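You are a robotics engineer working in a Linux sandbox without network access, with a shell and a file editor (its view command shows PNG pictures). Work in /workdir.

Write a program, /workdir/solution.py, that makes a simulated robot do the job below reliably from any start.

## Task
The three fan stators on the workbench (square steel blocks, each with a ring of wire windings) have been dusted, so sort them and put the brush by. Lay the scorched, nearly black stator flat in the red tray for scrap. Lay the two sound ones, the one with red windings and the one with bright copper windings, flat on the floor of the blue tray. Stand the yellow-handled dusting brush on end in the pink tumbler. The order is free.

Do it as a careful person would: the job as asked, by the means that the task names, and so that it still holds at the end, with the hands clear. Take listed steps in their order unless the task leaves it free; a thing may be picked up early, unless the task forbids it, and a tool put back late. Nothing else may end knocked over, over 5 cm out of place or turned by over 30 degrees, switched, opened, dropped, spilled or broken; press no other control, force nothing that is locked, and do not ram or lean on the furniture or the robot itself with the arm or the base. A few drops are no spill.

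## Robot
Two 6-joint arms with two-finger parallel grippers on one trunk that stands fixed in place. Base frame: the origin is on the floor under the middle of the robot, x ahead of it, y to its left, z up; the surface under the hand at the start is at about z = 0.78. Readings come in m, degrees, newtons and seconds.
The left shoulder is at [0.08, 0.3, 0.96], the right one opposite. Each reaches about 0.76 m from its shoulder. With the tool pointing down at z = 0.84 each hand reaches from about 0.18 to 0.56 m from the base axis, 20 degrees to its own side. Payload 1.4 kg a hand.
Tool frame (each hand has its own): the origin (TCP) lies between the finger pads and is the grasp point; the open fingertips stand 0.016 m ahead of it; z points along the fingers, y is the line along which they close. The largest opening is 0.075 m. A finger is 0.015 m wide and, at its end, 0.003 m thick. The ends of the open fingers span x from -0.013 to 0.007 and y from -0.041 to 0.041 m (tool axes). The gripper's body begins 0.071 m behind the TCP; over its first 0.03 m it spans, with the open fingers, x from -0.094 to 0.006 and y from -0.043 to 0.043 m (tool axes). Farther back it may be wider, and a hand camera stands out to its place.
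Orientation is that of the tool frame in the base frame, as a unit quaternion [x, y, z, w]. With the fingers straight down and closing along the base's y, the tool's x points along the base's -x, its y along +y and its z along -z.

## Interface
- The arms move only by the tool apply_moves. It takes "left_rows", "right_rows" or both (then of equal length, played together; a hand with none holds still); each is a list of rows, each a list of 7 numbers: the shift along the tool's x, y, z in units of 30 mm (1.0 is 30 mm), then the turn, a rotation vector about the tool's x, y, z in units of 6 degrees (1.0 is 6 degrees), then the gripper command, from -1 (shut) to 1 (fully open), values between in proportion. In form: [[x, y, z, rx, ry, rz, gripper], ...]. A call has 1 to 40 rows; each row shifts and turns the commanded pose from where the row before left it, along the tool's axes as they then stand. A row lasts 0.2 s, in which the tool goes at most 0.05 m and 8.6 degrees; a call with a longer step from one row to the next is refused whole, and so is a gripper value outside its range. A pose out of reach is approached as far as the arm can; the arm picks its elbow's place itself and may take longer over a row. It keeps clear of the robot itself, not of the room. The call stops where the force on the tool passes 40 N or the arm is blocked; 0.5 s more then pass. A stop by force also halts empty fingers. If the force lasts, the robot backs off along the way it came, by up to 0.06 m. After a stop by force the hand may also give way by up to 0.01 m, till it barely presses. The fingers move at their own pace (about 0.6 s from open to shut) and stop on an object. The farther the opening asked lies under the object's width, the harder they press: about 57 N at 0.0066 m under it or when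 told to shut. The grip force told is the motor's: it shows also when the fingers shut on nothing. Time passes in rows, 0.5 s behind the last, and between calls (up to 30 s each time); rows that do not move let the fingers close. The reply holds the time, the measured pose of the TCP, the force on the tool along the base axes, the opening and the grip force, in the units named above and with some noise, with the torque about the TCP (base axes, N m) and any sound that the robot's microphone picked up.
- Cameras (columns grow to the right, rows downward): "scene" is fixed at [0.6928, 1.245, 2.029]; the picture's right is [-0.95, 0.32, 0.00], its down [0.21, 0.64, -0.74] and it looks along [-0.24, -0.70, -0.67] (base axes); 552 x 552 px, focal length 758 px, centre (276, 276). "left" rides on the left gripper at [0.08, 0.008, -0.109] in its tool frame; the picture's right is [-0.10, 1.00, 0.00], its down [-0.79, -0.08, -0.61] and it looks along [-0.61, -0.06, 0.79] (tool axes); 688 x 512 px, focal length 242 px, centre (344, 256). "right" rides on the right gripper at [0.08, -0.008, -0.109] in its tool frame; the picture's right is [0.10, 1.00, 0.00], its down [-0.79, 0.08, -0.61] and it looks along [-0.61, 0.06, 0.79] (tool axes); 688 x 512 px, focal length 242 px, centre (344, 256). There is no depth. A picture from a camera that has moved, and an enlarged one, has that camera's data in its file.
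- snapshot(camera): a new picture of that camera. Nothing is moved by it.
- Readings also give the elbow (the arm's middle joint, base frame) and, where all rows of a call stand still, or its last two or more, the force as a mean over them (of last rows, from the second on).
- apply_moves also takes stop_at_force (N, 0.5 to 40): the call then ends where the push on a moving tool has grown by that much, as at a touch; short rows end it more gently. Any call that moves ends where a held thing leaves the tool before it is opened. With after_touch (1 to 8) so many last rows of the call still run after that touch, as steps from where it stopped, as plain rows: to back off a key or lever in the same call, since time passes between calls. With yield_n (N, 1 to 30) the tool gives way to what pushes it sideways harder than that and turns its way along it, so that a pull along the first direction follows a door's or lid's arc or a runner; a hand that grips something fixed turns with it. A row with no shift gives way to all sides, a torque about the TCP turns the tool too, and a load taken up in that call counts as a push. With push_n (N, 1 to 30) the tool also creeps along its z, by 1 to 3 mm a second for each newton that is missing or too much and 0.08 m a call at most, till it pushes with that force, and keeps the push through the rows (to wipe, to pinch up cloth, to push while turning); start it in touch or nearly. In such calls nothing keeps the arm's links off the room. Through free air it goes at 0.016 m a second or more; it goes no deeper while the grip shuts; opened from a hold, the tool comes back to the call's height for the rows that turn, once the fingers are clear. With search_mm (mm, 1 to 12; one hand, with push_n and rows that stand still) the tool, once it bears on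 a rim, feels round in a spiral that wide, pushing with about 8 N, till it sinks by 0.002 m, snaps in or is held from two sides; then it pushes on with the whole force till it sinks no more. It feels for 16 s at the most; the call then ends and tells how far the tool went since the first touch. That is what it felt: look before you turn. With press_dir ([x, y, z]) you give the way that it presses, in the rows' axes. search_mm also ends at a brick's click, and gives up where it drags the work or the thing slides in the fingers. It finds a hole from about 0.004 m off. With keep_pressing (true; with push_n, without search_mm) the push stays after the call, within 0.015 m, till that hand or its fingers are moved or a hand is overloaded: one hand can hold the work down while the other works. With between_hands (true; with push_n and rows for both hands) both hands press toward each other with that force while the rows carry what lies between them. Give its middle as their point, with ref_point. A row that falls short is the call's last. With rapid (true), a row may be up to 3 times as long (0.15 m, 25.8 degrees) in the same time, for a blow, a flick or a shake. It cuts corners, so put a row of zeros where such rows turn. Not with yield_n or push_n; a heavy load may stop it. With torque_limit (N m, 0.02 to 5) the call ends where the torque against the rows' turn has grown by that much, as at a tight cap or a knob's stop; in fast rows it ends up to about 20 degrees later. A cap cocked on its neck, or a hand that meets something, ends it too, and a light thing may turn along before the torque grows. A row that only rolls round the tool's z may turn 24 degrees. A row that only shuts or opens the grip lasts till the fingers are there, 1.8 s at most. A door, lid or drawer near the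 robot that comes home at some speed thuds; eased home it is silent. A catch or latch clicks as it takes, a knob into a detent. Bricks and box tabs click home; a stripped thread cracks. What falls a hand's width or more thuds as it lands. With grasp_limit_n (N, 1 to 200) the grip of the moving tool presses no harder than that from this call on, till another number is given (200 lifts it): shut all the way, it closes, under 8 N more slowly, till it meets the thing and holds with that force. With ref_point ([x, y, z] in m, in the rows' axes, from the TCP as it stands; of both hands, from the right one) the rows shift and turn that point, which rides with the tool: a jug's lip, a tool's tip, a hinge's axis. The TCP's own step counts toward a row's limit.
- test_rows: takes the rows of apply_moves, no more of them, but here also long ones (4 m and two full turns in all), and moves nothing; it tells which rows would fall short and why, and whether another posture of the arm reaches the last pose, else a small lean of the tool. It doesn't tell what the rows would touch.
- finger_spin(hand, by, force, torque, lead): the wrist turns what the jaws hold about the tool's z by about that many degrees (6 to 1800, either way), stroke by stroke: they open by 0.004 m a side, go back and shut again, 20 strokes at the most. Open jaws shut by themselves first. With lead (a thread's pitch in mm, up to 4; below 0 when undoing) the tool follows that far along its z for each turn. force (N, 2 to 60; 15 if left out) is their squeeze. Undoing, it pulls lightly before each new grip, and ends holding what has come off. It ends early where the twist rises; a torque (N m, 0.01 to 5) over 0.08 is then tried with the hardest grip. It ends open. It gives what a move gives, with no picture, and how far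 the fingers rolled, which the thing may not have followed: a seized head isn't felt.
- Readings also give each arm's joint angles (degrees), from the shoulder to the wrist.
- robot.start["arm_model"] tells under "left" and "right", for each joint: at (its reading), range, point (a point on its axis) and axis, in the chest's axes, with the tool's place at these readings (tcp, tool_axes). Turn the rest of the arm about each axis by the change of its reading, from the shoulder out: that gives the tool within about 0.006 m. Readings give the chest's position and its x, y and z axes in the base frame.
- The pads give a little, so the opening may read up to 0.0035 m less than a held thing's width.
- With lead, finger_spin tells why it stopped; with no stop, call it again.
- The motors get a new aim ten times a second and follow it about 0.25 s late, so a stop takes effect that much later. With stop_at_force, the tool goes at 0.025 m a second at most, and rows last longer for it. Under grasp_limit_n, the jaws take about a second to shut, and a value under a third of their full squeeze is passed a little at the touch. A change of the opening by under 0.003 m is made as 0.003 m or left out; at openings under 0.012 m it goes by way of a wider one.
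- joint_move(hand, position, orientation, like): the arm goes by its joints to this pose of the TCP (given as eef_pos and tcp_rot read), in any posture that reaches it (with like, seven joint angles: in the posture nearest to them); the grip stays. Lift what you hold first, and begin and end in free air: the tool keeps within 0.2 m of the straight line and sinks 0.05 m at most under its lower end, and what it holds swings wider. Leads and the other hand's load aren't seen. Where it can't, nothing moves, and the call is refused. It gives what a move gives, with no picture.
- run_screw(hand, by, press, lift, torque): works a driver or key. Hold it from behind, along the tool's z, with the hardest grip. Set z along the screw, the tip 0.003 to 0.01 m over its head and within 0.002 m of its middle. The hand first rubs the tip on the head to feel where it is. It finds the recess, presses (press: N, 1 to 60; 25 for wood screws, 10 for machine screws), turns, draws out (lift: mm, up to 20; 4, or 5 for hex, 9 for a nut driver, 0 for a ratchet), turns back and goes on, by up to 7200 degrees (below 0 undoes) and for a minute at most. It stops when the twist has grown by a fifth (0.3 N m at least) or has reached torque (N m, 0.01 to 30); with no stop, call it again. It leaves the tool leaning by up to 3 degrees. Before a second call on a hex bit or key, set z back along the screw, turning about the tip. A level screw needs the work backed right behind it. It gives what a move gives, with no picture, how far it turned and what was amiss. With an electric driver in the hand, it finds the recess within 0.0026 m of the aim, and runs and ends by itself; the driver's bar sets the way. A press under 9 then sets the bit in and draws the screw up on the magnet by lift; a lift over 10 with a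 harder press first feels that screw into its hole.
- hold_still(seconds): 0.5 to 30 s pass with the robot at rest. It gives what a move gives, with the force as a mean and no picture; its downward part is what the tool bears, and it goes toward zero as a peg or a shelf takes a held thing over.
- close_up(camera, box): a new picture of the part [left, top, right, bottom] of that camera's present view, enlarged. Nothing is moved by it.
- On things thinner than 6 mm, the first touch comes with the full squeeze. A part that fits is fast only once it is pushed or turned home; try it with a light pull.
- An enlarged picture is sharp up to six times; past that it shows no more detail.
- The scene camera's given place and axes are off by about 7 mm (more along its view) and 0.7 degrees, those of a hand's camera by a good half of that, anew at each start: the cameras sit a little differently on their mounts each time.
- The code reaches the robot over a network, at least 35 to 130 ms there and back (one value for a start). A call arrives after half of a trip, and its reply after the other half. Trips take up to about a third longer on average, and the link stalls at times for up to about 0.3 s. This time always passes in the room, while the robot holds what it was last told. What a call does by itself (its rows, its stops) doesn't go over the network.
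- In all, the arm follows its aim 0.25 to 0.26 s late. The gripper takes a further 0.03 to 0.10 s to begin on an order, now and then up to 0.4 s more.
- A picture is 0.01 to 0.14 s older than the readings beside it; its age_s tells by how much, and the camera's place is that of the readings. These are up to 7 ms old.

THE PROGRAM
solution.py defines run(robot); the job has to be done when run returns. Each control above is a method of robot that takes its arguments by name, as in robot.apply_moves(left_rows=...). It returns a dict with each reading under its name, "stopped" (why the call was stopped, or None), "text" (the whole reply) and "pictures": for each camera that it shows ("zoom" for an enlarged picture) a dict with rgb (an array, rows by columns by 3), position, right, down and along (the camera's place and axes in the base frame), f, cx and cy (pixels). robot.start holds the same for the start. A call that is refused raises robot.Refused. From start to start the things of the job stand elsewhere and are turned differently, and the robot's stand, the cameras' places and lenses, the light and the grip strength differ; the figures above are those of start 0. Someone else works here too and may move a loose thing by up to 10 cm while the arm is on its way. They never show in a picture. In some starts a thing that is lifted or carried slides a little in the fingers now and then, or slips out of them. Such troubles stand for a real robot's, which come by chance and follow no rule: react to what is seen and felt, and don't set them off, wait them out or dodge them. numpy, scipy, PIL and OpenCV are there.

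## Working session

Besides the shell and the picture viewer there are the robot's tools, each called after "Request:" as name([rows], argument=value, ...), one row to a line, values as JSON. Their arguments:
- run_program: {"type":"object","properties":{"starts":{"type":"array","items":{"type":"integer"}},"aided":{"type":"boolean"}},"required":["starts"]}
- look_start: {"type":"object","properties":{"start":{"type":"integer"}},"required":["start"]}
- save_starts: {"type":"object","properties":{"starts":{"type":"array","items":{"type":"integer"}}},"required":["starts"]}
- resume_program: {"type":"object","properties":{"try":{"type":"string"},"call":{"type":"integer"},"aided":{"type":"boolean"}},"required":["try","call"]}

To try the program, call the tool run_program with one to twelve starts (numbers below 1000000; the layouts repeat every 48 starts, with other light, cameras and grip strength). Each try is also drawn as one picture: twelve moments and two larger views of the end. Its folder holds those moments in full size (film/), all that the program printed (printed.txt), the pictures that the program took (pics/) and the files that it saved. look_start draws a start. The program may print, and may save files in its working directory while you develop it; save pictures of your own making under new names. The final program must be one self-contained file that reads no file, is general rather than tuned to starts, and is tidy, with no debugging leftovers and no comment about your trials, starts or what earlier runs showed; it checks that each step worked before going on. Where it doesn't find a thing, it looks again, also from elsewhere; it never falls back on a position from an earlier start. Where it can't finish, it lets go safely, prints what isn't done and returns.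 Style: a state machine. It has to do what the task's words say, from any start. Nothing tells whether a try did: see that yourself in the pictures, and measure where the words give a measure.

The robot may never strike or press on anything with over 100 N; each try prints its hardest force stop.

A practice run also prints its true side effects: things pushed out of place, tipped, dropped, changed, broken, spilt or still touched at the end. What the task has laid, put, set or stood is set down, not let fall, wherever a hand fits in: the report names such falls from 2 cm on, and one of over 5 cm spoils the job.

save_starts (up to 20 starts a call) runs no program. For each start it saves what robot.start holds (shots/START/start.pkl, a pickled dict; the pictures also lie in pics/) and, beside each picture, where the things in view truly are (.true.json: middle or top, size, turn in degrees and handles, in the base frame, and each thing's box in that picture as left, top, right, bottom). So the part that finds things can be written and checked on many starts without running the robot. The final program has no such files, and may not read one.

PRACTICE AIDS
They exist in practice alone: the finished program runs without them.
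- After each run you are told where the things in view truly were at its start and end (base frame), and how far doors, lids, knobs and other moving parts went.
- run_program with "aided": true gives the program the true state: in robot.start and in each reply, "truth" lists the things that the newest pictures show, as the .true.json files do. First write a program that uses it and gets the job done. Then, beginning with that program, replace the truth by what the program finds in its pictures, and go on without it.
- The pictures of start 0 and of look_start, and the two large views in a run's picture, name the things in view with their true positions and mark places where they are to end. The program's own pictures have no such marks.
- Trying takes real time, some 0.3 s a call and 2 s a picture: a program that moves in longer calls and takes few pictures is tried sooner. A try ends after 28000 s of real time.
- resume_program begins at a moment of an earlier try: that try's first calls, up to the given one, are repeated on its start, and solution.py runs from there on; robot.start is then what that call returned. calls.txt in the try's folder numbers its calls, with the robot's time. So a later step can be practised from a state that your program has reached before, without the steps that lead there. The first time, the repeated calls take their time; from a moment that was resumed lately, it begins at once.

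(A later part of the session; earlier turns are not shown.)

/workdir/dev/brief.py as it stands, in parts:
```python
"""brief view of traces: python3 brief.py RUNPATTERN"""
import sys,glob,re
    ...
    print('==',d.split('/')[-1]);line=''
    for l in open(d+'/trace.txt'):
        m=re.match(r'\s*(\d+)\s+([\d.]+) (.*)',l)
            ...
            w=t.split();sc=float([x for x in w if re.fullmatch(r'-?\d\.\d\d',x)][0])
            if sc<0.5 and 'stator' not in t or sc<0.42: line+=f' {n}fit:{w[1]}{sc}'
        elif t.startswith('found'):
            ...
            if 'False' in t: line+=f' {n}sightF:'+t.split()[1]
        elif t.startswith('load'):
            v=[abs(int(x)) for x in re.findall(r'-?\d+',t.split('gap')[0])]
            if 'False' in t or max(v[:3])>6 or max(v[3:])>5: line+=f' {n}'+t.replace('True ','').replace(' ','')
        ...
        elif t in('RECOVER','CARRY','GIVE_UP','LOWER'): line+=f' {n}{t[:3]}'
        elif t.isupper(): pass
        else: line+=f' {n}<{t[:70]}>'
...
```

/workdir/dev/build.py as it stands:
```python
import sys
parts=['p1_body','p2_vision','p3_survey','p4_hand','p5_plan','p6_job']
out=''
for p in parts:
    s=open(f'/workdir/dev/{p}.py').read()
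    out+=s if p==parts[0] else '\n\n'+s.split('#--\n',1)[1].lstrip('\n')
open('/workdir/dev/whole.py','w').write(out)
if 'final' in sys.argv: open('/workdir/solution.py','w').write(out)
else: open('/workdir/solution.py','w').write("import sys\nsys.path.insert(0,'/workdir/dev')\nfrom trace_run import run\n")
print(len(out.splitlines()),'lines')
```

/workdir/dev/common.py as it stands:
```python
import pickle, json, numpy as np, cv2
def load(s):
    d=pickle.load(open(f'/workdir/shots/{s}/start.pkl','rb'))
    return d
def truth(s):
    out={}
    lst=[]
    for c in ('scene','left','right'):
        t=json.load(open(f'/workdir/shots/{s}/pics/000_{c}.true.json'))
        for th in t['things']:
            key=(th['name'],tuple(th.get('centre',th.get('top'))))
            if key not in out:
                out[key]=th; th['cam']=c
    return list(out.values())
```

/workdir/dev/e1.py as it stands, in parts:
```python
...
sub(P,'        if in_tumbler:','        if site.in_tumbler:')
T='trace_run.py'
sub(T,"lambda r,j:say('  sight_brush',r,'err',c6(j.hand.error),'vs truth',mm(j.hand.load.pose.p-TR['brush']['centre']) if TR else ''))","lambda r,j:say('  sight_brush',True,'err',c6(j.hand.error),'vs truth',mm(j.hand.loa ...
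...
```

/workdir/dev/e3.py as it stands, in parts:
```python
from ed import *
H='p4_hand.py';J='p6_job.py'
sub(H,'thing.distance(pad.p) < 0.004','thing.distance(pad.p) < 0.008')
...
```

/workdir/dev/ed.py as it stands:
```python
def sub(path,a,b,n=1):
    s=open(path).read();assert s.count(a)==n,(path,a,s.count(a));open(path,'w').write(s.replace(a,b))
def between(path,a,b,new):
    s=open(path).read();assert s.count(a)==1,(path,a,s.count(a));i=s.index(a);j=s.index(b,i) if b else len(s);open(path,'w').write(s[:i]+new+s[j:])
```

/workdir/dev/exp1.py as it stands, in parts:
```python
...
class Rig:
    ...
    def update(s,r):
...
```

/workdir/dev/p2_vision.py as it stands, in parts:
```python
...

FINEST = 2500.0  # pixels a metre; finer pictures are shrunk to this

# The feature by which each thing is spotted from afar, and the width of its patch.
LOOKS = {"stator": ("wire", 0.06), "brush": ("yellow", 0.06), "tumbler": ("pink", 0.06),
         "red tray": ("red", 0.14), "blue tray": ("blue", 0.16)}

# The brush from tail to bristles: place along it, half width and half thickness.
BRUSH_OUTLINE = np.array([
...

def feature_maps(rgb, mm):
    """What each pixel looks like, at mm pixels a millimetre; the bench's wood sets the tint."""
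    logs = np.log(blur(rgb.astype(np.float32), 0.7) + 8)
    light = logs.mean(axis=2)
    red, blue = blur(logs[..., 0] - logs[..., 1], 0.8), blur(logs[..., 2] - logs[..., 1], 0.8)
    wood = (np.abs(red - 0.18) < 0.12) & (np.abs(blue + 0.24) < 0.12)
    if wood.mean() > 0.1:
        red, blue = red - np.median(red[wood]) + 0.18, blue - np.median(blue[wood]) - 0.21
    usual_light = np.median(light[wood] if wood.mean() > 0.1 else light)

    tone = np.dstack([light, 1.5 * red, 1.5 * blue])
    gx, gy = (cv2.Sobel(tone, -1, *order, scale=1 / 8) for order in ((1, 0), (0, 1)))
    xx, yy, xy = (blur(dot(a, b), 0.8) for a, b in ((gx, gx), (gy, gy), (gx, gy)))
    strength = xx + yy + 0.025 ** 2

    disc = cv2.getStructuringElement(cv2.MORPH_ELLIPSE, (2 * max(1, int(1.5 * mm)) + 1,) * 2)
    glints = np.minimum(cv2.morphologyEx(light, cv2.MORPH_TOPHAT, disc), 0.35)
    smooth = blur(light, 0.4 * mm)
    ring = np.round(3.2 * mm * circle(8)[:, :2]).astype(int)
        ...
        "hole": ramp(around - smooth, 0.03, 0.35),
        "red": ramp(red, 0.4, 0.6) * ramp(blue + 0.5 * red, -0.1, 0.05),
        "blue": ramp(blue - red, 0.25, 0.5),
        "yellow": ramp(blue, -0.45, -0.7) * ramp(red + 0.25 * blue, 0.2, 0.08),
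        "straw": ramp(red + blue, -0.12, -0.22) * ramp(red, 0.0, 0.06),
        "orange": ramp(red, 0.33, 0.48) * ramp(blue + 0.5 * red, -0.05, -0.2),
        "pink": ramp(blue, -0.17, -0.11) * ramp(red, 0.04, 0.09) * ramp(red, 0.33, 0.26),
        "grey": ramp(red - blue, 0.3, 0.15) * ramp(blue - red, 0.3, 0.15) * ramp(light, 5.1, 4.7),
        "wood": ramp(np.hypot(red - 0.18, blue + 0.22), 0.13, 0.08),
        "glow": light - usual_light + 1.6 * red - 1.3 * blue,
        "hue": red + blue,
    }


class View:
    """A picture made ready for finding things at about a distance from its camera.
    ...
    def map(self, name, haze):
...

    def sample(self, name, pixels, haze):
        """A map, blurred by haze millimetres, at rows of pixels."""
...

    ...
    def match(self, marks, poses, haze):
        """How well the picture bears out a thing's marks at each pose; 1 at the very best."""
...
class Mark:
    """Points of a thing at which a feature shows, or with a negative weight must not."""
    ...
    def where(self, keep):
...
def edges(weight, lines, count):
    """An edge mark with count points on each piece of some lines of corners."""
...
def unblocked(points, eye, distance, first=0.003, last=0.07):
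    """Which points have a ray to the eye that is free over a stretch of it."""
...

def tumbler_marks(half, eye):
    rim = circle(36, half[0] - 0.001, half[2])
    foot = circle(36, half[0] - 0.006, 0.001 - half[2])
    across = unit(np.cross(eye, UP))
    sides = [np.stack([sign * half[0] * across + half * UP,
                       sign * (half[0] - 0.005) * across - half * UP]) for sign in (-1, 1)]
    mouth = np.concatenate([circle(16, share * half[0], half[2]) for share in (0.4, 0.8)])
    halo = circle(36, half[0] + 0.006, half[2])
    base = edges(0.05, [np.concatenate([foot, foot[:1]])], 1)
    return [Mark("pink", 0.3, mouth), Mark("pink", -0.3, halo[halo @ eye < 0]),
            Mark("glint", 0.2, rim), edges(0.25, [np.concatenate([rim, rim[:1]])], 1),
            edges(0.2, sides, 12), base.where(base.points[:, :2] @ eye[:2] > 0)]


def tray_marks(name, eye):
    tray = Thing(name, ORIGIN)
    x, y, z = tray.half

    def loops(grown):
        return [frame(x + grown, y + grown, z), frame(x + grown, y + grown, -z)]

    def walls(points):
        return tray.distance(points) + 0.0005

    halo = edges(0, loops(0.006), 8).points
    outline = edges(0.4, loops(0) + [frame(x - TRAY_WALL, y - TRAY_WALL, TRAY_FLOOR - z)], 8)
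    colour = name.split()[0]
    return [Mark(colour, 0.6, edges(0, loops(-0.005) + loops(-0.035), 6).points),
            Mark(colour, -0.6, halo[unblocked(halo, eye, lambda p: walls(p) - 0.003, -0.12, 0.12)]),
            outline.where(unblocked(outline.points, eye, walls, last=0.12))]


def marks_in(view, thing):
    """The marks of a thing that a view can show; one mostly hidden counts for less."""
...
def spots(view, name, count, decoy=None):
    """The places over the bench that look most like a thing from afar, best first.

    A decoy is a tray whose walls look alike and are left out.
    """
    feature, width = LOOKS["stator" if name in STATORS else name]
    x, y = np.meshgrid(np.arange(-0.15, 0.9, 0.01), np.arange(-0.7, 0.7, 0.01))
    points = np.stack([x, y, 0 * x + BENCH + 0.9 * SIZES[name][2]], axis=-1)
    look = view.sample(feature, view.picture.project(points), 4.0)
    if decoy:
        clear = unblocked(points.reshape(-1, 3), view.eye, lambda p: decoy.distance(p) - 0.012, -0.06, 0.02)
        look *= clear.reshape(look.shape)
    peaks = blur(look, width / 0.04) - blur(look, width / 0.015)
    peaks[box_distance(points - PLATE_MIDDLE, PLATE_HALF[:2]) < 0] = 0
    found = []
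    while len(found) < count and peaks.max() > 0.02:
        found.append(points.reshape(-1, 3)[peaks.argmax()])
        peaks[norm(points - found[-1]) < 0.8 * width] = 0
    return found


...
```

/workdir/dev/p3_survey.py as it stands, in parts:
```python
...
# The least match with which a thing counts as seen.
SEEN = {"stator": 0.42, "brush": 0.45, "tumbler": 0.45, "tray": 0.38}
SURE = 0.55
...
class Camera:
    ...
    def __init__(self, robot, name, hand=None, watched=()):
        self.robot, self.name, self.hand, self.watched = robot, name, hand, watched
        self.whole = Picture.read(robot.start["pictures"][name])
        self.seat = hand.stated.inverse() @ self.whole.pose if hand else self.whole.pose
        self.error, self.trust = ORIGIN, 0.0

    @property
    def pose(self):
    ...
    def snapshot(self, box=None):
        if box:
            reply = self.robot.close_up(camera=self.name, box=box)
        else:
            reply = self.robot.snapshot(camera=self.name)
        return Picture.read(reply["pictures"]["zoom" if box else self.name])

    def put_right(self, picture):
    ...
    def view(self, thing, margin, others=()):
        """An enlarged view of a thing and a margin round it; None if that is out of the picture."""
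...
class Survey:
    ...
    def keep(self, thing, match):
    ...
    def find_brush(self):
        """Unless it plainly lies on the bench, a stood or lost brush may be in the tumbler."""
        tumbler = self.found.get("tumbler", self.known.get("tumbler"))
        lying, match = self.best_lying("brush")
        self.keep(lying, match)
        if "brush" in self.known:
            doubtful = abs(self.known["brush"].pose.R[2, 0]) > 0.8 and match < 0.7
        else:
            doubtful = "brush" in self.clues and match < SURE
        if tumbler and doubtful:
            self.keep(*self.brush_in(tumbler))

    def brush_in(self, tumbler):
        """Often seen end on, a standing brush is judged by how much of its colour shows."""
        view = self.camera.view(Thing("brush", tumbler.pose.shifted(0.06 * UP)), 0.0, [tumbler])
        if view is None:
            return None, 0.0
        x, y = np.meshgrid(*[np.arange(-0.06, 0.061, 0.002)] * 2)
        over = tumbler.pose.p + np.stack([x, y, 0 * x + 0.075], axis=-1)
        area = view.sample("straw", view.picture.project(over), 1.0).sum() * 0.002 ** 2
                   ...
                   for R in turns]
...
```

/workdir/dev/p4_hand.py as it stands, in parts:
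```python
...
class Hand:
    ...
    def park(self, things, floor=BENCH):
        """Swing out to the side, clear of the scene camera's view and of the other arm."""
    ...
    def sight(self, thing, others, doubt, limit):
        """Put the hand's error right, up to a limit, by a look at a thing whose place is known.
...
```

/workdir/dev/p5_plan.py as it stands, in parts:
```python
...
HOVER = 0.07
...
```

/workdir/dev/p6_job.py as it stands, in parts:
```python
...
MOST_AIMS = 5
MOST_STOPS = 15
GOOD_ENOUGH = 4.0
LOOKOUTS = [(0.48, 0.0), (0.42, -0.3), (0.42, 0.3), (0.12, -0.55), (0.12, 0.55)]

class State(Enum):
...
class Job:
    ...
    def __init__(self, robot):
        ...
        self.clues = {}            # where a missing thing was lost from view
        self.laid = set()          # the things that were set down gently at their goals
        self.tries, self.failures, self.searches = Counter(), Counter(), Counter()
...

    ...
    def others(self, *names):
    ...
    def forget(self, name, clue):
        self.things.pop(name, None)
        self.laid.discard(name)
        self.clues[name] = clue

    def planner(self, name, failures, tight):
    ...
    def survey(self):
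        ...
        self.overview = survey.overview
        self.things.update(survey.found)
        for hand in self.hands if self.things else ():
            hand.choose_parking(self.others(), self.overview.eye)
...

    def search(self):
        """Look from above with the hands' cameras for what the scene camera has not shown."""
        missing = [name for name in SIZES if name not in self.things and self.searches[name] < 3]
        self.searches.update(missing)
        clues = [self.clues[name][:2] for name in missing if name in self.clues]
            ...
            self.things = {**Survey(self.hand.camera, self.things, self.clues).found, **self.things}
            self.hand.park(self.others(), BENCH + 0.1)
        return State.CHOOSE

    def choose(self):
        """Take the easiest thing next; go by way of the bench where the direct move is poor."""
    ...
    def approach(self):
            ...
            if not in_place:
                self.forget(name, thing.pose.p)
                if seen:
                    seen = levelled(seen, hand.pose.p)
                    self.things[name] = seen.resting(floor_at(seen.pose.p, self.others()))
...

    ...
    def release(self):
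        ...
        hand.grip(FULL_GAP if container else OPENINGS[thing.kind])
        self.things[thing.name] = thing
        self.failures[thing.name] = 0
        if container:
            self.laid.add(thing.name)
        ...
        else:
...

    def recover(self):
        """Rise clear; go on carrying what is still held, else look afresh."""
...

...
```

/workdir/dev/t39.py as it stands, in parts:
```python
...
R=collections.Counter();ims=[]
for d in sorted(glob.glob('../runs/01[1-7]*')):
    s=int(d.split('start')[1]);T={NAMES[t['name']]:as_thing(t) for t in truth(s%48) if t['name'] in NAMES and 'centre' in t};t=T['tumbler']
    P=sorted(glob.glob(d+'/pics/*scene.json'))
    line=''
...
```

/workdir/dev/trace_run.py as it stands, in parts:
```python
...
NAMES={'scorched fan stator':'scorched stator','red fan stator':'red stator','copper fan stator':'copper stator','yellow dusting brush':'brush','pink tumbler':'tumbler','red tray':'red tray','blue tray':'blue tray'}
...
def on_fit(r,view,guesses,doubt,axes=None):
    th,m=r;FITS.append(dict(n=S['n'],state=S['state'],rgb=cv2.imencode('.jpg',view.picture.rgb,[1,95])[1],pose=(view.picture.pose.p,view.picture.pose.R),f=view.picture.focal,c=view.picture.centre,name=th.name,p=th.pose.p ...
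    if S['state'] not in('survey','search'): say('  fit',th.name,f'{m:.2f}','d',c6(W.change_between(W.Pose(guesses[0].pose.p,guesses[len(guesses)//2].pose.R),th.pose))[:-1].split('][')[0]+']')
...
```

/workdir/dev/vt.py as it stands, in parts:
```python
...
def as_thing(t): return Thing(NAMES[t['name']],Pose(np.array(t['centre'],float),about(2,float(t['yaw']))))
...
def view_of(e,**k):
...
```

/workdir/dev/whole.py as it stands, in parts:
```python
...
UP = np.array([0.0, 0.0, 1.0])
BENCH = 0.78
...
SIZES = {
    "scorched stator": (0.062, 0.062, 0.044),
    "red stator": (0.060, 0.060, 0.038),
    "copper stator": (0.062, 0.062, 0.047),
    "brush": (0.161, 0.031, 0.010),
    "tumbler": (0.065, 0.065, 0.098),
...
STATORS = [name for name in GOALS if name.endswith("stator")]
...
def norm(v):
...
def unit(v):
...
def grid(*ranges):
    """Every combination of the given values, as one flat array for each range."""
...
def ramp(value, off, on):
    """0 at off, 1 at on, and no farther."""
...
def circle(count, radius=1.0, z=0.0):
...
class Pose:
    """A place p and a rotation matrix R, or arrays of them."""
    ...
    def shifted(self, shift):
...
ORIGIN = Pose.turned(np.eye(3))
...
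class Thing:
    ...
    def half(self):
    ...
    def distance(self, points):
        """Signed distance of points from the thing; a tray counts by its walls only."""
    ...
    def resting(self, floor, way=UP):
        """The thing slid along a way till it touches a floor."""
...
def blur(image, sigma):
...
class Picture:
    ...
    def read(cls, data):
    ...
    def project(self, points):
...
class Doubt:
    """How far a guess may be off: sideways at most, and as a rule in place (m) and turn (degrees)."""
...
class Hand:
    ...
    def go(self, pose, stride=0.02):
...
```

View /workdir/view/a.png

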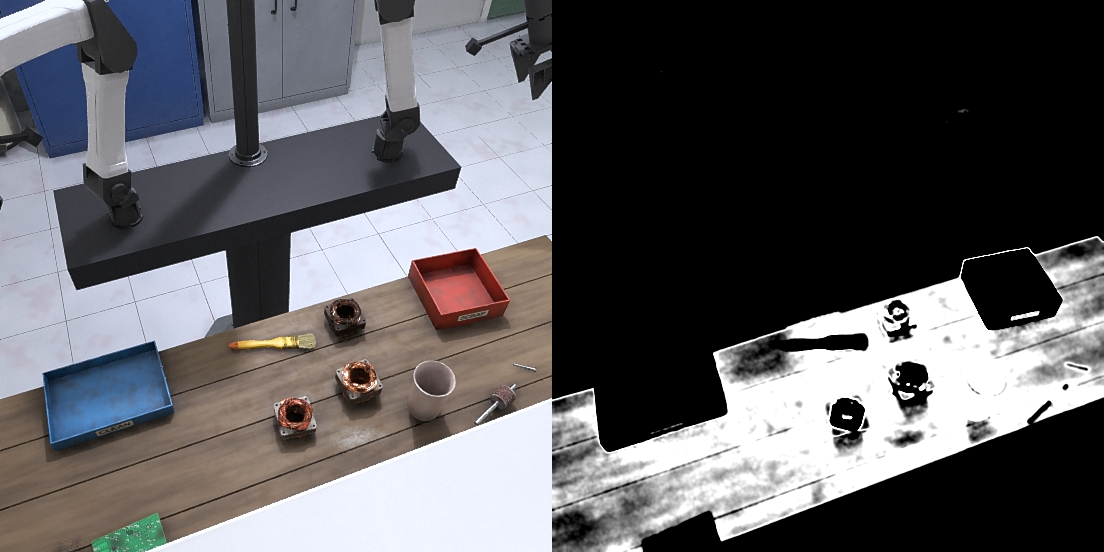

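```bash
cd /workdir/dev; cat > t40.py <<'EOF'
from vt import *
from common import load,truth
import os
x,y=grid(np.arange(0.3,0.75,0.01),np.arange(-0.55,0.55,0.01));P=np.stack([x,y,0*x+BENCH],-1)
out={c:[] for c in('scene','left','right')}
for s in sorted(map(int,os.listdir('../shots'))):
    st=load(s)
    for c in out:
        pic=Picture.read(st['pictures'][c]);px=pic.project(P);ok=((px>0)&(px<pic.size-1)).all(-1)
        logs=np.log(blur(pic.rgb.astype(np.float32),1.5)+8);L=logs[px[ok,1].astype(int),px[ok,0].astype(int)]
        t=L[:,[0,2]]-L[:,[1]]
        like=(np.abs(t-[0.18,-0.21])<[0.15,0.2]).all(1)
        m=np.median(t[like],0)
        near=(np.abs(t-m)<0.06).all(1);m2=np.median(t[near],0)
        grey=logs[...,[0,2]]-logs[...,[1]]
        old=((np.abs(grey[...,0]-.18)<.12)&(np.abs(grey[...,1]+.24)<.12)).mean()
        out[c].append((s,ok.sum(),like.mean(),near.mean(),*m2,*(m-m2),old))
for c,o in out.items():
    o=np.array(o);print(c);np.set_printoptions(precision=3,suppress=True,linewidth=150)
    print(np.percentile(o[:,1:],[0,3,50,97,100],axis=0))
EOF
python3 t40.py
```

```text
scene
[[2702.       0.578    0.163    0.121   -0.238   -0.015   -0.       0.106]
 [2943.97     0.611    0.511    0.134   -0.23    -0.003    0.001    0.235]
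 [4283.       0.739    0.624    0.176   -0.192   -0.001    0.003    0.326]
 [4829.06     0.823    0.707    0.217   -0.152    0.       0.008    0.376]
 [4947.       0.837    0.741    0.254   -0.106    0.001    0.043    0.408]]
left
[[3176.       0.425    0.076    0.11    -0.259   -0.012   -0.004    0.047]
 [3177.42     0.504    0.358    0.143   -0.24    -0.01     0.004    0.255]
 [3231.5      0.71     0.52     0.183   -0.208   -0.004    0.008    0.425]
 [3303.74     0.828    0.571    0.24    -0.174   -0.001    0.022    0.513]
 [4635.       0.874    0.58     0.254   -0.092    0.001    0.024    0.552]]
right
[[3180.       0.472    0.326    0.043   -0.281   -0.013   -0.019    0.166]
 [3192.42     0.547    0.432    0.133   -0.238   -0.01     0.002    0.289]
 [3249.       0.674    0.511    0.179   -0.21    -0.003    0.008    0.462]
 [3312.74     0.856    0.584    0.218   -0.176   -0.001    0.019    0.53 ]
 [4684.       0.873    0.605    0.254   -0.058    0.053    0.032    0.577]]
```

```bash
cd /workdir/dev; cat > e4.py <<'EOF'
from ed import *
V='p2_vision.py';S='p3_survey.py';T='trace_run.py'
sub(V,'''FINEST = 2500.0  # pixels a metre; finer pictures are shrunk to this
''','''FINEST = 2500.0  # pixels a metre; finer pictures are shrunk to this
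WOOD = np.array([0.18, -0.21])  # the bench's tint: red and blue against green, as logarithms
''')
between(V,'def feature_maps(','    tone = np.dstack','''def light_and_tint(rgb):
    logs = np.log(blur(rgb.astype(np.float32), 0.7) + 8)
    return logs.mean(axis=2), blur(logs[..., ::2] - logs[..., 1:2], 0.8)


def colour_cast(picture):
    """A camera's cast in red, green and blue, by the commonest colour where the bench must be."""
    x, y = grid(np.arange(0.3, 0.75, 0.02), np.arange(-0.55, 0.55, 0.02))
    pixels = picture.project(np.stack([x, y, 0 * x + BENCH], axis=-1)).astype(int)
    column, row = pixels[((pixels >= 0) & (pixels < picture.size)).all(axis=-1)].T
    tints = light_and_tint(blur(picture.rgb, 1.5))[1][row, column]
    alike = norm(tints[:, None] - tints) < 0.05
    votes = alike.sum(axis=1) * ramp(norm(tints - WOOD), 0.25, 0.1)
    if not votes.any():
        return np.ones(3, np.float32)
    red, blue = np.median(tints[alike[votes.argmax()]], axis=0) - WOOD
    return np.exp([red, 0, blue], dtype=np.float32)


def feature_maps(rgb, mm):
    """What each pixel looks like, at mm pixels a millimetre; the wood in view trims the tint."""
    light, tint = light_and_tint(rgb)
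    wood = (np.abs(tint - WOOD) < 0.11).all(axis=-1)
    usual_light = np.median(light)
    if wood.mean() > 0.1:
        tint -= np.median(tint[wood], axis=0) - WOOD
        usual_light = np.median(light[wood])
    red, blue = cv2.split(tint)

''')
sub(V,'ramp(np.hypot(red - 0.18, blue + 0.22), 0.13, 0.08)','ramp(norm(tint - WOOD), 0.13, 0.08)')
between(V,'''    feature, width = LOOKS[''','    peaks[box_distance','''    feature, width = LOOKS["stator" if name in STATORS else name]
    x, y = np.meshgrid(np.arange(-0.15, 0.9, 0.01), np.arange(-0.7, 0.7, 0.01))
    points = np.stack([x, y, 0 * x + BENCH + 0.9 * SIZES[name][2]], axis=-1)
    look = view.sample(feature, view.picture.project(points), 4.0)
    if decoy:
        clear = unblocked(points.reshape(-1, 3), view.eye, lambda p: decoy.distance(p) - 0.012, -0.06, 0.02)
        look *= clear.reshape(look.shape)
    peaks = blur(look, width / 0.04) - blur(look, width / 0.015)
    if name == "tumbler":
        rims = Pose(points.reshape(-1, 3), np.eye(3))
        peaks += view.match(rim_marks(SIZES[name][0] / 2, 0.1 * SIZES[name][2]), rims, 2.5).reshape(peaks.shape)
''')
between(V,'def tumbler_marks(','def tray_marks(','''def rim_marks(radius, z):
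    rim = circle(36, radius - 0.001, z)
    return [Mark("glint", 0.2, rim), edges(0.25, [np.concatenate([rim, rim[:1]])], 1)]


def tumbler_marks(half, eye):
    foot = circle(36, half[0] - 0.006, 0.001 - half[2])
    across = unit(np.cross(eye, UP))
    sides = [np.stack([sign * half[0] * across + half * UP,
                       sign * (half[0] - 0.005) * across - half * UP]) for sign in (-1, 1)]
    mouth = np.concatenate([circle(16, share * half[0], half[2]) for share in (0.4, 0.8)])
    halo = circle(36, half[0] + 0.006, half[2])
    base = edges(0.05, [np.concatenate([foot, foot[:1]])], 1)
    return rim_marks(half[0], half[2]) + [
        Mark("pink", 0.3, mouth), Mark("pink", -0.3, halo[halo @ eye < 0]),
        edges(0.2, sides, 12), base.where(base.points[:, :2] @ eye[:2] > 0)]


''')
sub(S,'''        self.error, self.trust = ORIGIN, 0.0
''','''        self.cast = colour_cast(self.whole)
        self.error, self.trust = ORIGIN, 0.0
''')
sub(S,'''        return Picture.read(reply["pictures"]["zoom" if box else self.name])
''','''        picture = Picture.read(reply["pictures"]["zoom" if box else self.name])
        return replace(picture, rgb=(picture.rgb.astype(np.float32) + 8) / self.cast - 8)
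''')
sub(T,"cv2.imencode('.jpg',view.picture.rgb,","cv2.imencode('.jpg',np.clip(view.picture.rgb,0,255).astype(np.uint8),")
EOF
python3 e4.py; cat > t41.py <<'EOF'
from vt import *
from common import load,truth
import os,json,collections
def fix(pic,cast): return replace(pic,rgb=(pic.rgb.astype(np.float32)+8)/cast-8)
C=[]
for s in sorted(map(int,os.listdir('../shots'))):
    st=load(s);C.append([s]+[v for c in('scene','left','right') for v in np.log(colour_cast(Picture.read(st['pictures'][c])))[::2]])
C=np.array(C);np.set_printoptions(precision=3,suppress=True,linewidth=150);print(np.percentile(C[:,1:],[0,3,50,97,100],axis=0));print(C[np.abs(C[:,1:]).max(1)>0.085])
for d in sorted(glob.glob('../runs/01[1-7]*')):
    s=int(d.split('start')[1]);T={NAMES[t['name']]:as_thing(t) for t in truth(s%48) if t['name'] in NAMES and 'centre' in t};t=T['tumbler']
    line='';cast=None
    for p in sorted(glob.glob(d+'/pics/*scene.json'))[:9]:
        j=json.load(open(p));j['rgb']=cv2.imread(p[:-4]+'png')[...,::-1].copy();pic=Picture.read(j)
        if cast is None: cast=colour_cast(pic);continue
        v=View(fix(pic,cast),1.25*(pic.pose.p[2]-BENCH))
        sp=spots(v,'tumbler',12);line+=' '+str(next((i for i,q in enumerate(sp) if norm((q-t.pose.p)[:2])<.065),99))
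    print(d[8:],line,end=' | ')
EOF
timeout 560 python3 t41.py
```

```text
[[-0.06  -0.042 -0.07  -0.049 -0.104 -0.072]
 [-0.045 -0.024 -0.037 -0.029 -0.036 -0.029]
 [-0.004  0.018  0.004  0.002 -0.001 -0.   ]
 [ 0.037  0.055  0.06   0.033  0.038  0.035]
 [ 0.084  0.1    0.074  0.045  0.076  0.061]]
[[100.     -0.046   0.1    -0.006  -0.021  -0.002  -0.023]
 [248.     -0.007   0.01    0.01   -0.001  -0.104   0.055]]
011_start97  0 0 0 0 0 0 1 | 011_start98  0 0 0 0 0 4 | 011_start99  0 0 0 0 0 0 0 | 012_start106  0 0 0 0 0 0 0 5 | 012_start119  0 0 0 0 0 0 0 0 | 012_start133  0 0 0 0 0 0 0 0 | 012_start140  0 0 0 0 0 3 3 4 | 013_start106  0 0 0 0 0 4 | 013_start123  0 0 0 0 3 2 2 | 013_start133  0 0 0 0 0 0 0 0 | 013_start140  0 0 0 0 0 0 0 | 014_start100  0 0 0 0 0 4 | 014_start101  0 0 0 0 0 0 1 | 015_start100  0 0 0 0 0 0 0 | 015_start101  0 0 0 0 0 99 99 2 | 016_start100  | 017_start100  0 0 0 | 017_start101  0 0 1 | 017_start102  0 0 1 | 017_start123  0 0 2 | 
```

```bash
cd /workdir/dev; cat > e5.py <<'EOF'
from ed import *
V='p2_vision.py';S='p3_survey.py'
between(V,'# The feature by which each','# The brush from tail','''# The feature by which each thing is spotted from afar, and the width of its patch.
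LOOKS = {"stator": ("wire", 0.06), "brush": ("yellow", 0.06), "tumbler": ("shape", 0.06),
         "red tray": ("red", 0.14), "blue tray": ("blue", 0.16)}

''')
between(V,'''    points = np.stack([x, y, 0 * x + BENCH + 0.9''','    peaks[box_distance','''    points = np.stack([x, y, 0 * x + BENCH + 0.9 * SIZES[name][2]], axis=-1)
    if feature == "shape":
        models = Thing(name, Pose(points.reshape(-1, 3), np.eye(3))).resting(BENCH)
        marks = tumbler_marks(models.half, view.eye - [0.5, 0, BENCH])
        peaks = view.match(marks, models.pose, 2.5).reshape(x.shape)
    else:
        look = view.sample(feature, view.picture.project(points), 4.0)
        if decoy:
            look *= unblocked(points.reshape(-1, 3), view.eye, lambda p: decoy.distance(p) - 0.012,
                              -0.06, 0.02).reshape(x.shape)
        peaks = blur(look, width / 0.04) - blur(look, width / 0.015)
''')
between(V,'def rim_marks(','def tray_marks(','''def tumbler_marks(half, eye):
    rim = circle(36, half[0] - 0.001, half[2])
    foot = circle(36, half[0] - 0.006, 0.001 - half[2])
    across = unit(np.cross(eye, UP))
    sides = [np.stack([sign * half[0] * across + half * UP,
                       sign * (half[0] - 0.005) * across - half * UP]) for sign in (-1, 1)]
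    mouth = np.concatenate([circle(16, share * half[0], half[2]) for share in (0.4, 0.8)])
    halo = circle(36, half[0] + 0.006, half[2])
    base = edges(0.05, [np.concatenate([foot, foot[:1]])], 1)
    return [Mark("pink", 0.3, mouth), Mark("pink", -0.2, halo[halo[:, :2] @ eye[:2] < 0]),
            Mark("glint", 0.2, rim), edges(0.25, [np.concatenate([rim, rim[:1]])], 1),
            edges(0.2, sides, 12), base.where(base.points[:, :2] @ eye[:2] > 0)]


''')
EOF
python3 e5.py; timeout 500 python3 t41.py | tail -1; cat > t42.py <<'EOF'
from vt import *
import collections
# match of logged tumbler fits (true and false) under the present marks
tr=[];fa=[]
for d in sorted(glob.glob('../runs/01[2-7]*')):
    try: F=pickle.load(open(d+'/fits.pkl','rb'))
    except Exception: continue
    if d.endswith('100'): continue
    for e in F:
        if e['name']!='tumbler' or not e['truth'] or e['state']!='survey' or e['truth']['centre'][2]<.82: continue
        v=view_of(e);t=Thing('tumbler',Pose(e['p'],e['R']));m=v.match(marks_in(v,t),t.pose[None],.5)[0]
        (tr if norm(e['p']-e['truth']['centre'])<.015 else fa).append((round(e['match'],2),round(float(m),2)))
print(sorted(tr)[:14],len(tr));print(sorted(fa)[-8:],len(fa))
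EOF
python3 t42.py | sed 's/np.float64//g'
```

```text
011_start97  0 0 0 0 0 0 0 | 011_start98  0 0 0 0 0 0 | 011_start99  0 0 0 0 0 0 0 | 012_start106  0 0 0 0 0 0 0 0 | 012_start119  0 0 0 0 0 0 0 0 | 012_start133  0 0 0 0 0 0 0 0 | 012_start140  0 0 0 0 0 1 0 0 | 013_start106  0 0 0 0 0 0 | 013_start123  0 0 0 0 0 0 0 | 013_start133  0 0 0 0 0 0 0 0 | 013_start140  0 0 0 0 1 1 1 | 014_start100  0 0 0 0 0 0 | 014_start101  0 0 0 0 0 0 0 | 015_start100  0 0 0 0 0 0 0 | 015_start101  0 0 0 0 0 99 99 99 | 016_start100  | 017_start100  0 0 0 | 017_start101  0 0 0 | 017_start102  0 0 0 | 017_start123  0 0 0 | [((0.5), 0.52), ((0.51), 0.5), ((0.51), 0.51), ((0.52), 0.52), ((0.52), 0.52), ((0.53), 0.52), ((0.55), 0.53), ((0.67), 0.68), ((0.71), 0.7), ((0.71), 0.7), ((0.71), 0.71), ((0.71), 0.71), ((0.71), 0.72), ((0.71), 0.72)] 67
[((0.23), 0.21), ((0.23), 0.22), ((0.26), 0.2), ((0.28), 0.2), ((0.28), 0.25), ((0.36), 0.28), ((0.37), 0.26), ((0.38), 0.27)] 37
```

```bash
cd /workdir/dev; cat > e6.py <<'EOF'
from ed import *
S='p3_survey.py';J='p6_job.py'
sub(S,'"tumbler": 0.45,','"tumbler": 0.4,')
between(S,'        if "brush" in self.known:','    def brush_in(','''        if "brush" in self.known:
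            doubtful = abs(self.known["brush"].pose.R[2, 0]) > 0.8
        else:
            doubtful = "brush" in self.clues
        if tumbler and doubtful and match < 0.7:
            self.keep(*self.brush_in(tumbler))

''')
sub(J,'''        self.laid = set() ''','''        self.in_view = set()       # the things that the scene camera has shown where they are
        self.laid = set() ''')
sub(J,'''        self.things.pop(name, None)
        self.laid.discard(name)
        self.clues[name] = clue
''','''        self.things.pop(name, None)
        self.in_view.discard(name)
        self.clues[name] = clue
''')
sub(J,'''        self.things.update(survey.found)
''','''        for name in self.in_view - set(survey.found):
            self.forget(name, self.things[name].pose.p)
        self.things.update(survey.found)
        self.in_view = set(survey.found)
''')
sub(J,'''        missing = [name for name in SIZES if name not in self.things and self.searches[name] < 3]
''','''        missing = [name for name in SIZES if name not in self.things and self.searches[name] < MOST_SEARCHES]
''')
sub(J,'''            self.hand.park(self.others(), BENCH + 0.1)
        return State.CHOOSE
''','''            self.hand.park(self.others(), BENCH + 0.1)
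        self.searches -= Counter(list(self.things))
        return State.CHOOSE
''')
sub(J,'MOST_STOPS = 15\n','MOST_STOPS = 15\nMOST_SEARCHES = 2\n')
sub(J,'''        self.forget(name, thing.pose.p)
        hand.trim[2] = 0.015''','''        self.forget(name, thing.pose.p)
        self.laid.discard(name)
        hand.trim[2] = 0.015''')
between(J,'''        self.things[thing.name] = thing
        self.failures[thing.name] = 0
''','    def recover(','''        self.forget(thing.name, thing.pose.p)
        self.failures[thing.name] = 0
        if container:
            self.laid.add(thing.name)
        if self.move.site.in_tumbler:
            back = hand.pose.shifted(0.012 * UP - 0.05 * hand.pose.R[:, 2])
            hand.go(back, 0.012)
            hand.go(back.shifted(0.07 * UP))
        else:
            hand.trim[:] = 0
            hand.go(hand.pose.shifted(HOVER * UP), 0.012)
            if hand.sight(thing, self.others(), Doubt(0.018, 0.005, 0.004, 2.0, 4.0), 0.025)[1]:
                self.things[thing.name] = thing
        return State.SURVEY

''')
EOF
python3 e6.py; python3 build.py; echo all > mode.txt; python3 - <<'EOF'
from ed import *
sub('brief.py',"t.startswith('load'):\n            v=[abs(int(x)) for x in re.findall(r'-?\\d+',t.split('gap')[0])]","t.startswith('load'):\n            v=[abs(int(x)) for x in re.findall(r'-?\\d+',t.split('gap')[0])];t=t.split(' tr')[0]")
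sub('brief.py',"if sc<0.5 and 'stator' not in t or sc<0.42: line","if (sc<0.5 and 'stator' not in t or sc<0.42) and not (i+1<len(LL) and any('load True' in x for x in LL[i+1:i+5]) and LL[i].split()[0] in [x.split()[0] for x in LL[i+1:i+5] if 'load True' in x]): line")
sub('brief.py',"    for l in open(d+'/trace.txt'):","    LL=open(d+'/trace.txt').readlines()\n    for i,l in enumerate(LL):")
sub('brief.py',"        elif t.isupper(): pass","        elif t.isupper() or t.startswith('AIM_') or t.startswith('STAND_'): pass")
EOF
```

```text
1773 lines
```

Request:
run_program(starts=[101,103,104,105,107,111], aided=true)

```text
start 101: the program ran to its end; ended at 236 s after 216 calls; force stops 0; side effects: none; picture: runs/021_start101/film.png
truly, at the start (base frame, m): scorched fan stator middle [0.42, 0.135, 0.802], turned -135.0 degrees; red tray top [0.416, 0.296, 0.783], turned -134.0 degrees; red fan stator middle [0.528, -0.094, 0.799], turned -56.0 degrees; blue tray top [0.425, -0.325, 0.783], turned -178.0 degrees; copper fan stator middle [0.627, -0.07, 0.804], turned 34.0 degrees; yellow dusting brush middle [0.402, -0.043, 0.785], turned 43.0 degrees; pink tumbler middle [0.632, 0.109, 0.829], turned -18.0 degrees; red tray middle [0.416, 0.296, 0.805], turned -134.0 degrees; blue tray middle [0.425, -0.325, 0.794], turned -178.0 degrees; stator bolt middle [0.567, 0.35, 0.783], turned -130.0 degrees; fan rotor middle [0.617, 0.251, 0.796], turned -70.0 degrees; fan regulator board middle [0.63, -0.375, 0.788], turned -86.0 degrees; stator bolt middle [0.635, 0.383, 0.783], turned -60.0 degrees; fan capacitor middle [0.6, 0.54, 0.787], turned -30.0 degrees; hank of copper wire middle [0.765, -0.145, 0.786], turned -80.0 degrees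; lead of the bench iron middle [0.775, -0.449, 0.786]
truly, at the end (base frame, m): scorched fan stator middle [0.421, 0.29, 0.805], turned -134.0 degrees; red tray top [0.416, 0.296, 0.783], turned -134.0 degrees; red fan stator middle [0.456, -0.327, 0.802], turned -88.0 degrees; blue tray top [0.425, -0.325, 0.783], turned -178.0 degrees; copper fan stator middle [0.388, -0.334, 0.806], turned 4.0 degrees; yellow dusting brush middle [0.644, 0.115, 0.858], turned 45.0 degrees; pink tumbler middle [0.632, 0.109, 0.829], turned -17.0 degrees; blue tray middle [0.425, -0.325, 0.794], turned -178.0 degrees; red tray middle [0.416, 0.296, 0.805], turned -134.0 degrees
truly, parts that move: test key slides from 0 (shut) to 2 (open) mm: -0 at the start, -0 to -0 on the way, -0 at the end; tester power key slides from 0 (shut) to 2 (open) mm: -0 at the start, -0 to -0 on the way, -0 at the end; bench scale tare button slides from 0 (shut) to 2 (open) mm: -0 at the start, -0 to -0 on the way, -0 at the end; bottom right small parts cabinet drawer slides from 0 (shut) to 125 (open) mm: 0 at the start, 0 to 0 on the way, 0 at the end; third right small parts cabinet drawer slides from 0 (shut) to 125 (open) mm: 0 at the start, 0 to 0 on the way, 0 at the end
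Stopped in GRASP: stopped in row 7 (right hand): the held thing left the tool; the commanded pose is now the measured one
All done.
calls 216 t 231.6 real 182 tries {'red stator': 1, 'scorched stator': 1, 'copper stator': 1, 'brush': 2}

start 103: the program ran to its end; ended at 271 s after 301 calls; force stops 0; side effects: tumbler tipped; tumbler was pushed out of place; picture: runs/021_start103/film.png
truly, at the start (base frame, m): scorched fan stator middle [0.282, 0.05, 0.802], turned 61.0 degrees; red tray top [0.335, 0.235, 0.783], turned -46.0 degrees; red fan stator middle [0.557, -0.204, 0.799], turned 15.0 degrees; blue tray top [0.357, -0.198, 0.783], turned 17.0 degrees; copper fan stator middle [0.534, -0.093, 0.804], turned -111.0 degrees; yellow dusting brush middle [0.344, -0.025, 0.785], turned 178.0 degrees; pink tumbler middle [0.527, 0.038, 0.829], turned 18.0 degrees; red tray middle [0.335, 0.235, 0.805], turned -46.0 degrees; blue tray middle [0.357, -0.198, 0.794], turned 17.0 degrees; stator bolt middle [0.517, 0.35, 0.783], turned -130.0 degrees; fan rotor middle [0.567, 0.251, 0.796], turned -70.0 degrees; fan regulator board middle [0.58, -0.375, 0.788], turned -86.0 degrees; stator bolt middle [0.599, 0.475, 0.783], turned -15.0 degrees; fan capacitor middle [0.55, 0.54, 0.787], turned -30.0 degrees; hank of copper wire middle [0.715, -0.145, 0.786], turned -80.0 degrees; hank of burnt wire middle [0.745, -0.225, 0.786], turned -80.0 degrees
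truly, at the end (base frame, m): scorched fan stator middle [0.329, 0.239, 0.805], turned 134.0 degrees; red tray top [0.335, 0.235, 0.783], turned -46.0 degrees; red fan stator middle [0.387, -0.187, 0.802], turned 16.0 degrees; copper fan stator middle [0.309, -0.215, 0.806], turned -70.0 degrees; yellow dusting brush middle [0.544, 0.02, 0.785], turned -89.0 degrees; pink tumbler middle [0.487, 0.02, 0.809], turned -23.0 degrees; red tray middle [0.335, 0.235, 0.805], turned -46.0 degrees
truly, parts that move: bench scale tare button slides from 0 (shut) to 2 (open) mm: -0 at the start, -0 to -0 on the way, -0 at the end; test key slides from 0 (shut) to 2 (open) mm: -0 at the start, -0 to -0 on the way, -0 at the end; tester power key slides from 0 (shut) to 2 (open) mm: -0 at the start, -0 to -0 on the way, -0 at the end
Not done: the brush is not in the tumbler
calls 301 t 271.0 real 261 tries {'red stator': 1, 'scorched stator': 1, 'copper stator': 1, 'brush': 1}

start 104: the program ran to its end; ended at 204 s after 170 calls; force stops 0; side effects: none; picture: runs/021_start104/film.png
truly, at the start (base frame, m): scorched fan stator middle [0.402, 0.041, 0.802], turned -156.0 degrees; red tray top [0.486, 0.277, 0.783], turned 108.0 degrees; red fan stator middle [0.554, -0.134, 0.799], turned 106.0 degrees; blue tray top [0.46, -0.322, 0.783], turned 20.0 degrees; copper fan stator middle [0.675, -0.042, 0.804], turned 110.0 degrees; yellow dusting brush middle [0.42, -0.068, 0.785], turned -9.0 degrees; pink tumbler middle [0.503, 0.068, 0.829], turned -107.0 degrees; blue tray middle [0.46, -0.322, 0.794], turned 20.0 degrees; red tray middle [0.486, 0.277, 0.805], turned 108.0 degrees; stator bolt middle [0.617, 0.35, 0.783], turned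 -130.0 degrees; fan rotor middle [0.667, 0.251, 0.796], turned -70.0 degrees; fan regulator board middle [0.68, -0.375, 0.788], turned -86.0 degrees; fan capacitor middle [0.65, 0.54, 0.787], turned -30.0 degrees
truly, at the end (base frame, m): scorched fan stator middle [0.487, 0.28, 0.805], turned -117.0 degrees; red tray top [0.486, 0.277, 0.783], turned 108.0 degrees; red fan stator middle [0.499, -0.305, 0.802], turned 111.0 degrees; blue tray top [0.46, -0.322, 0.783], turned 20.0 degrees; copper fan stator middle [0.424, -0.335, 0.806], turned 111.0 degrees; yellow dusting brush middle [0.522, 0.065, 0.862], turned -11.0 degrees; pink tumbler middle [0.504, 0.069, 0.829], turned -107.0 degrees
truly, parts that move: test key slides from 0 (shut) to 2 (open) mm: -0 at the start, -0 to -0 on the way, -0 at the end; tester power key slides from 0 (shut) to 2 (open) mm: -0 at the start, -0 to -0 on the way, -0 at the end; bench scale tare button slides from 0 (shut) to 2 (open) mm: -0 at the start, -0 to -0 on the way, -0 at the end
All done.
calls 170 t 199.7 real 155 tries {'red stator': 1, 'scorched stator': 1, 'brush': 1, 'copper stator': 1}

start 105: the program ran to its end; ended at 254 s after 239 calls; force stops 0; side effects: none; picture: runs/021_start105/film.png
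truly, at the start (base frame, m): scorched fan stator middle [0.394, 0.042, 0.802], turned 46.0 degrees; red tray top [0.344, 0.361, 0.783], turned 102.0 degrees; red fan stator middle [0.56, -0.118, 0.799], turned -171.0 degrees; blue tray top [0.329, -0.341, 0.783], turned 92.0 degrees; copper fan stator middle [0.532, -0.029, 0.804], turned -111.0 degrees; yellow dusting brush middle [0.311, -0.057, 0.785], turned -5.0 degrees; pink tumbler middle [0.571, 0.101, 0.829], turned 48.0 degrees; red tray middle [0.344, 0.361, 0.805], turned 102.0 degrees; blue tray middle [0.329, -0.341, 0.794], turned 92.0 degrees; stator bolt middle [0.517, 0.35, 0.783], turned -130.0 degrees; fan rotor middle [0.567, 0.251, 0.796], turned -70.0 degrees; fan regulator board middle [0.58, -0.375, 0.788], turned -86.0 degrees; fan capacitor middle [0.55, 0.54, 0.787], turned -30.0 degrees; hank of copper wire middle [0.715, -0.145, 0.786], turned -80.0 degrees; hank of burnt wire middle [0.745, -0.225, 0.786], turned -80.0 degrees; lead of the bench iron middle [0.725, -0.449, 0.786]
truly, at the end (base frame, m): scorched fan stator middle [0.345, 0.361, 0.805], turned 102.0 degrees; red tray top [0.344, 0.361, 0.783], turned 102.0 degrees; red fan stator middle [0.335, -0.375, 0.802], turned 91.0 degrees; copper fan stator middle [0.329, -0.308, 0.806], turned -179.0 degrees; yellow dusting brush middle [0.561, 0.095, 0.858], turned -158.0 degrees; pink tumbler middle [0.57, 0.101, 0.829], turned 48.0 degrees; red tray middle [0.344, 0.361, 0.805], turned 102.0 degrees; blue tray middle [0.329, -0.341, 0.794], turned 92.0 degrees
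truly, parts that move: bench scale tare button slides from 0 (shut) to 2 (open) mm: -0 at the start, -0 to -0 on the way, -0 at the end; test key slides from 0 (shut) to 2 (open) mm: -0 at the start, -0 to -0 on the way, -0 at the end; tester power key slides from 0 (shut) to 2 (open) mm: -0 at the start, -0 to -0 on the way, -0 at the end; bottom right small parts cabinet drawer slides from 0 (shut) to 125 (open) mm: 0 at the start, 0 to 0 on the way, 0 at the end; third right small parts cabinet drawer slides from 0 (shut) to 125 (open) mm: 0 at the start, 0 to 0 on the way, 0 at the end
Stopped in CARRY: stopped in row 9 (right hand): the held thing left the tool; the commanded pose is now the measured one
All done.
calls 239 t 243.2 real 221 tries {'scorched stator': 1, 'copper stator': 2, 'red stator': 1, 'brush': 1}

start 107: the program ran to its end; ended at 203 s after 181 calls; force stops 0; side effects: none; picture: runs/021_start107/film.png
truly, at the start (base frame, m): scorched fan stator middle [0.373, -0.011, 0.802], turned 19.0 degrees; red tray top [0.407, 0.286, 0.783], turned -177.0 degrees; red fan stator middle [0.57, -0.194, 0.799], turned 36.0 degrees; blue tray top [0.459, -0.38, 0.783], turned 102.0 degrees; copper fan stator middle [0.613, -0.054, 0.804], turned 14.0 degrees; yellow dusting brush middle [0.412, -0.116, 0.785], turned 156.0 degrees; pink tumbler middle [0.564, 0.079, 0.829], turned -99.0 degrees; red tray middle [0.407, 0.286, 0.805], turned -177.0 degrees; blue tray middle [0.459, -0.38, 0.794], turned 102.0 degrees; stator bolt middle [0.567, 0.3, 0.783], turned -130.0 degrees; fan rotor middle [0.617, 0.201, 0.796], turned -70.0 degrees; stator bolt middle [0.613, 0.397, 0.783], turned 20.0 degrees; stator bolt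 middle [0.635, 0.333, 0.783], turned -60.0 degrees; fan regulator board middle [0.63, -0.425, 0.788], turned -86.0 degrees; fan capacitor middle [0.6, 0.49, 0.787], turned -30.0 degrees; stator bolt middle [0.649, 0.425, 0.783], turned -15.0 degrees
truly, at the end (base frame, m): scorched fan stator middle [0.407, 0.286, 0.805], turned 93.0 degrees; red tray top [0.407, 0.286, 0.783], turned -177.0 degrees; red fan stator middle [0.467, -0.404, 0.802], turned -80.0 degrees; blue tray top [0.459, -0.38, 0.783], turned 102.0 degrees; copper fan stator middle [0.453, -0.328, 0.806], turned -79.0 degrees; yellow dusting brush middle [0.569, 0.073, 0.864], turned -77.0 degrees; pink tumbler middle [0.564, 0.079, 0.829], turned -99.0 degrees; blue tray middle [0.459, -0.38, 0.794], turned 102.0 degrees; red tray middle [0.407, 0.286, 0.805], turned -177.0 degrees
truly, parts that move: test key slides from 0 (shut) to 2 (open) mm: -0 at the start, -0 to -0 on the way, -0 at the end; bench scale tare button slides from 0 (shut) to 2 (open) mm: -0 at the start, -0 to -0 on the way, -0 at the end; tester power key slides from 0 (shut) to 2 (open) mm: -0 at the start, -0 to -0 on the way, -0 at the end
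All done.
calls 181 t 198.4 real 157 tries {'red stator': 1, 'scorched stator': 1, 'copper stator': 1, 'brush': 1}

start 111: the program ran to its end; ended at 227 s after 207 calls; force stops 0; side effects: none; picture: runs/021_start111/film.png
truly, at the start (base frame, m): scorched fan stator middle [0.532, 0.043, 0.802], turned -101.0 degrees; red tray top [0.426, 0.297, 0.783], turned 62.0 degrees; red fan stator middle [0.677, -0.236, 0.799], turned 53.0 degrees; blue tray top [0.45, -0.267, 0.783], turned -87.0 degrees; copper fan stator middle [0.571, -0.043, 0.804], turned -80.0 degrees; yellow dusting brush middle [0.428, -0.11, 0.785], turned 0.0 degrees; pink tumbler middle [0.672, -0.026, 0.829], turned -45.0 degrees; red tray middle [0.426, 0.297, 0.805], turned 62.0 degrees; blue tray middle [0.45, -0.267, 0.794], turned -87.0 degrees; stator bolt middle [0.617, 0.3, 0.783], turned -130.0 degrees; fan rotor middle [0.667, 0.201, 0.796], turned -70.0 degrees; stator bolt middle [0.663, 0.397, 0.783], turned 20.0 degrees; stator bolt middle [0.685, 0.333, 0.783], turned -60.0 degrees; fan regulator board middle [0.68, -0.425, 0.788], turned -86.0 degrees; fan capacitor middle [0.65, 0.49, 0.787], turned -30.0 degrees; stator bolt middle [0.699, 0.425, 0.783], turned -15.0 degrees
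truly, at the end (base frame, m): scorched fan stator middle [0.422, 0.297, 0.805], turned -26.0 degrees; red tray top [0.426, 0.297, 0.783], turned 62.0 degrees; red fan stator middle [0.447, -0.23, 0.802], turned -177.0 degrees; blue tray top [0.45, -0.267, 0.783], turned -87.0 degrees; copper fan stator middle [0.447, -0.308, 0.806], turned -178.0 degrees; yellow dusting brush middle [0.683, -0.024, 0.862], turned -13.0 degrees; pink tumbler middle [0.665, -0.02, 0.829], turned -36.0 degrees
truly, parts that move: test key slides from 0 (shut) to 2 (open) mm: -0 at the start, -0 to -0 on the way, -0 at the end; tester power key slides from 0 (shut) to 2 (open) mm: -0 at the start, -0 to -0 on the way, -0 at the end; bench scale tare button slides from 0 (shut) to 2 (open) mm: -0 at the start, -0 to -0 on the way, -0 at the end
All done.
calls 207 t 223.9 real 177 tries {'scorched stator': 1, 'copper stator': 1, 'brush': 1, 'red stator': 2}
```

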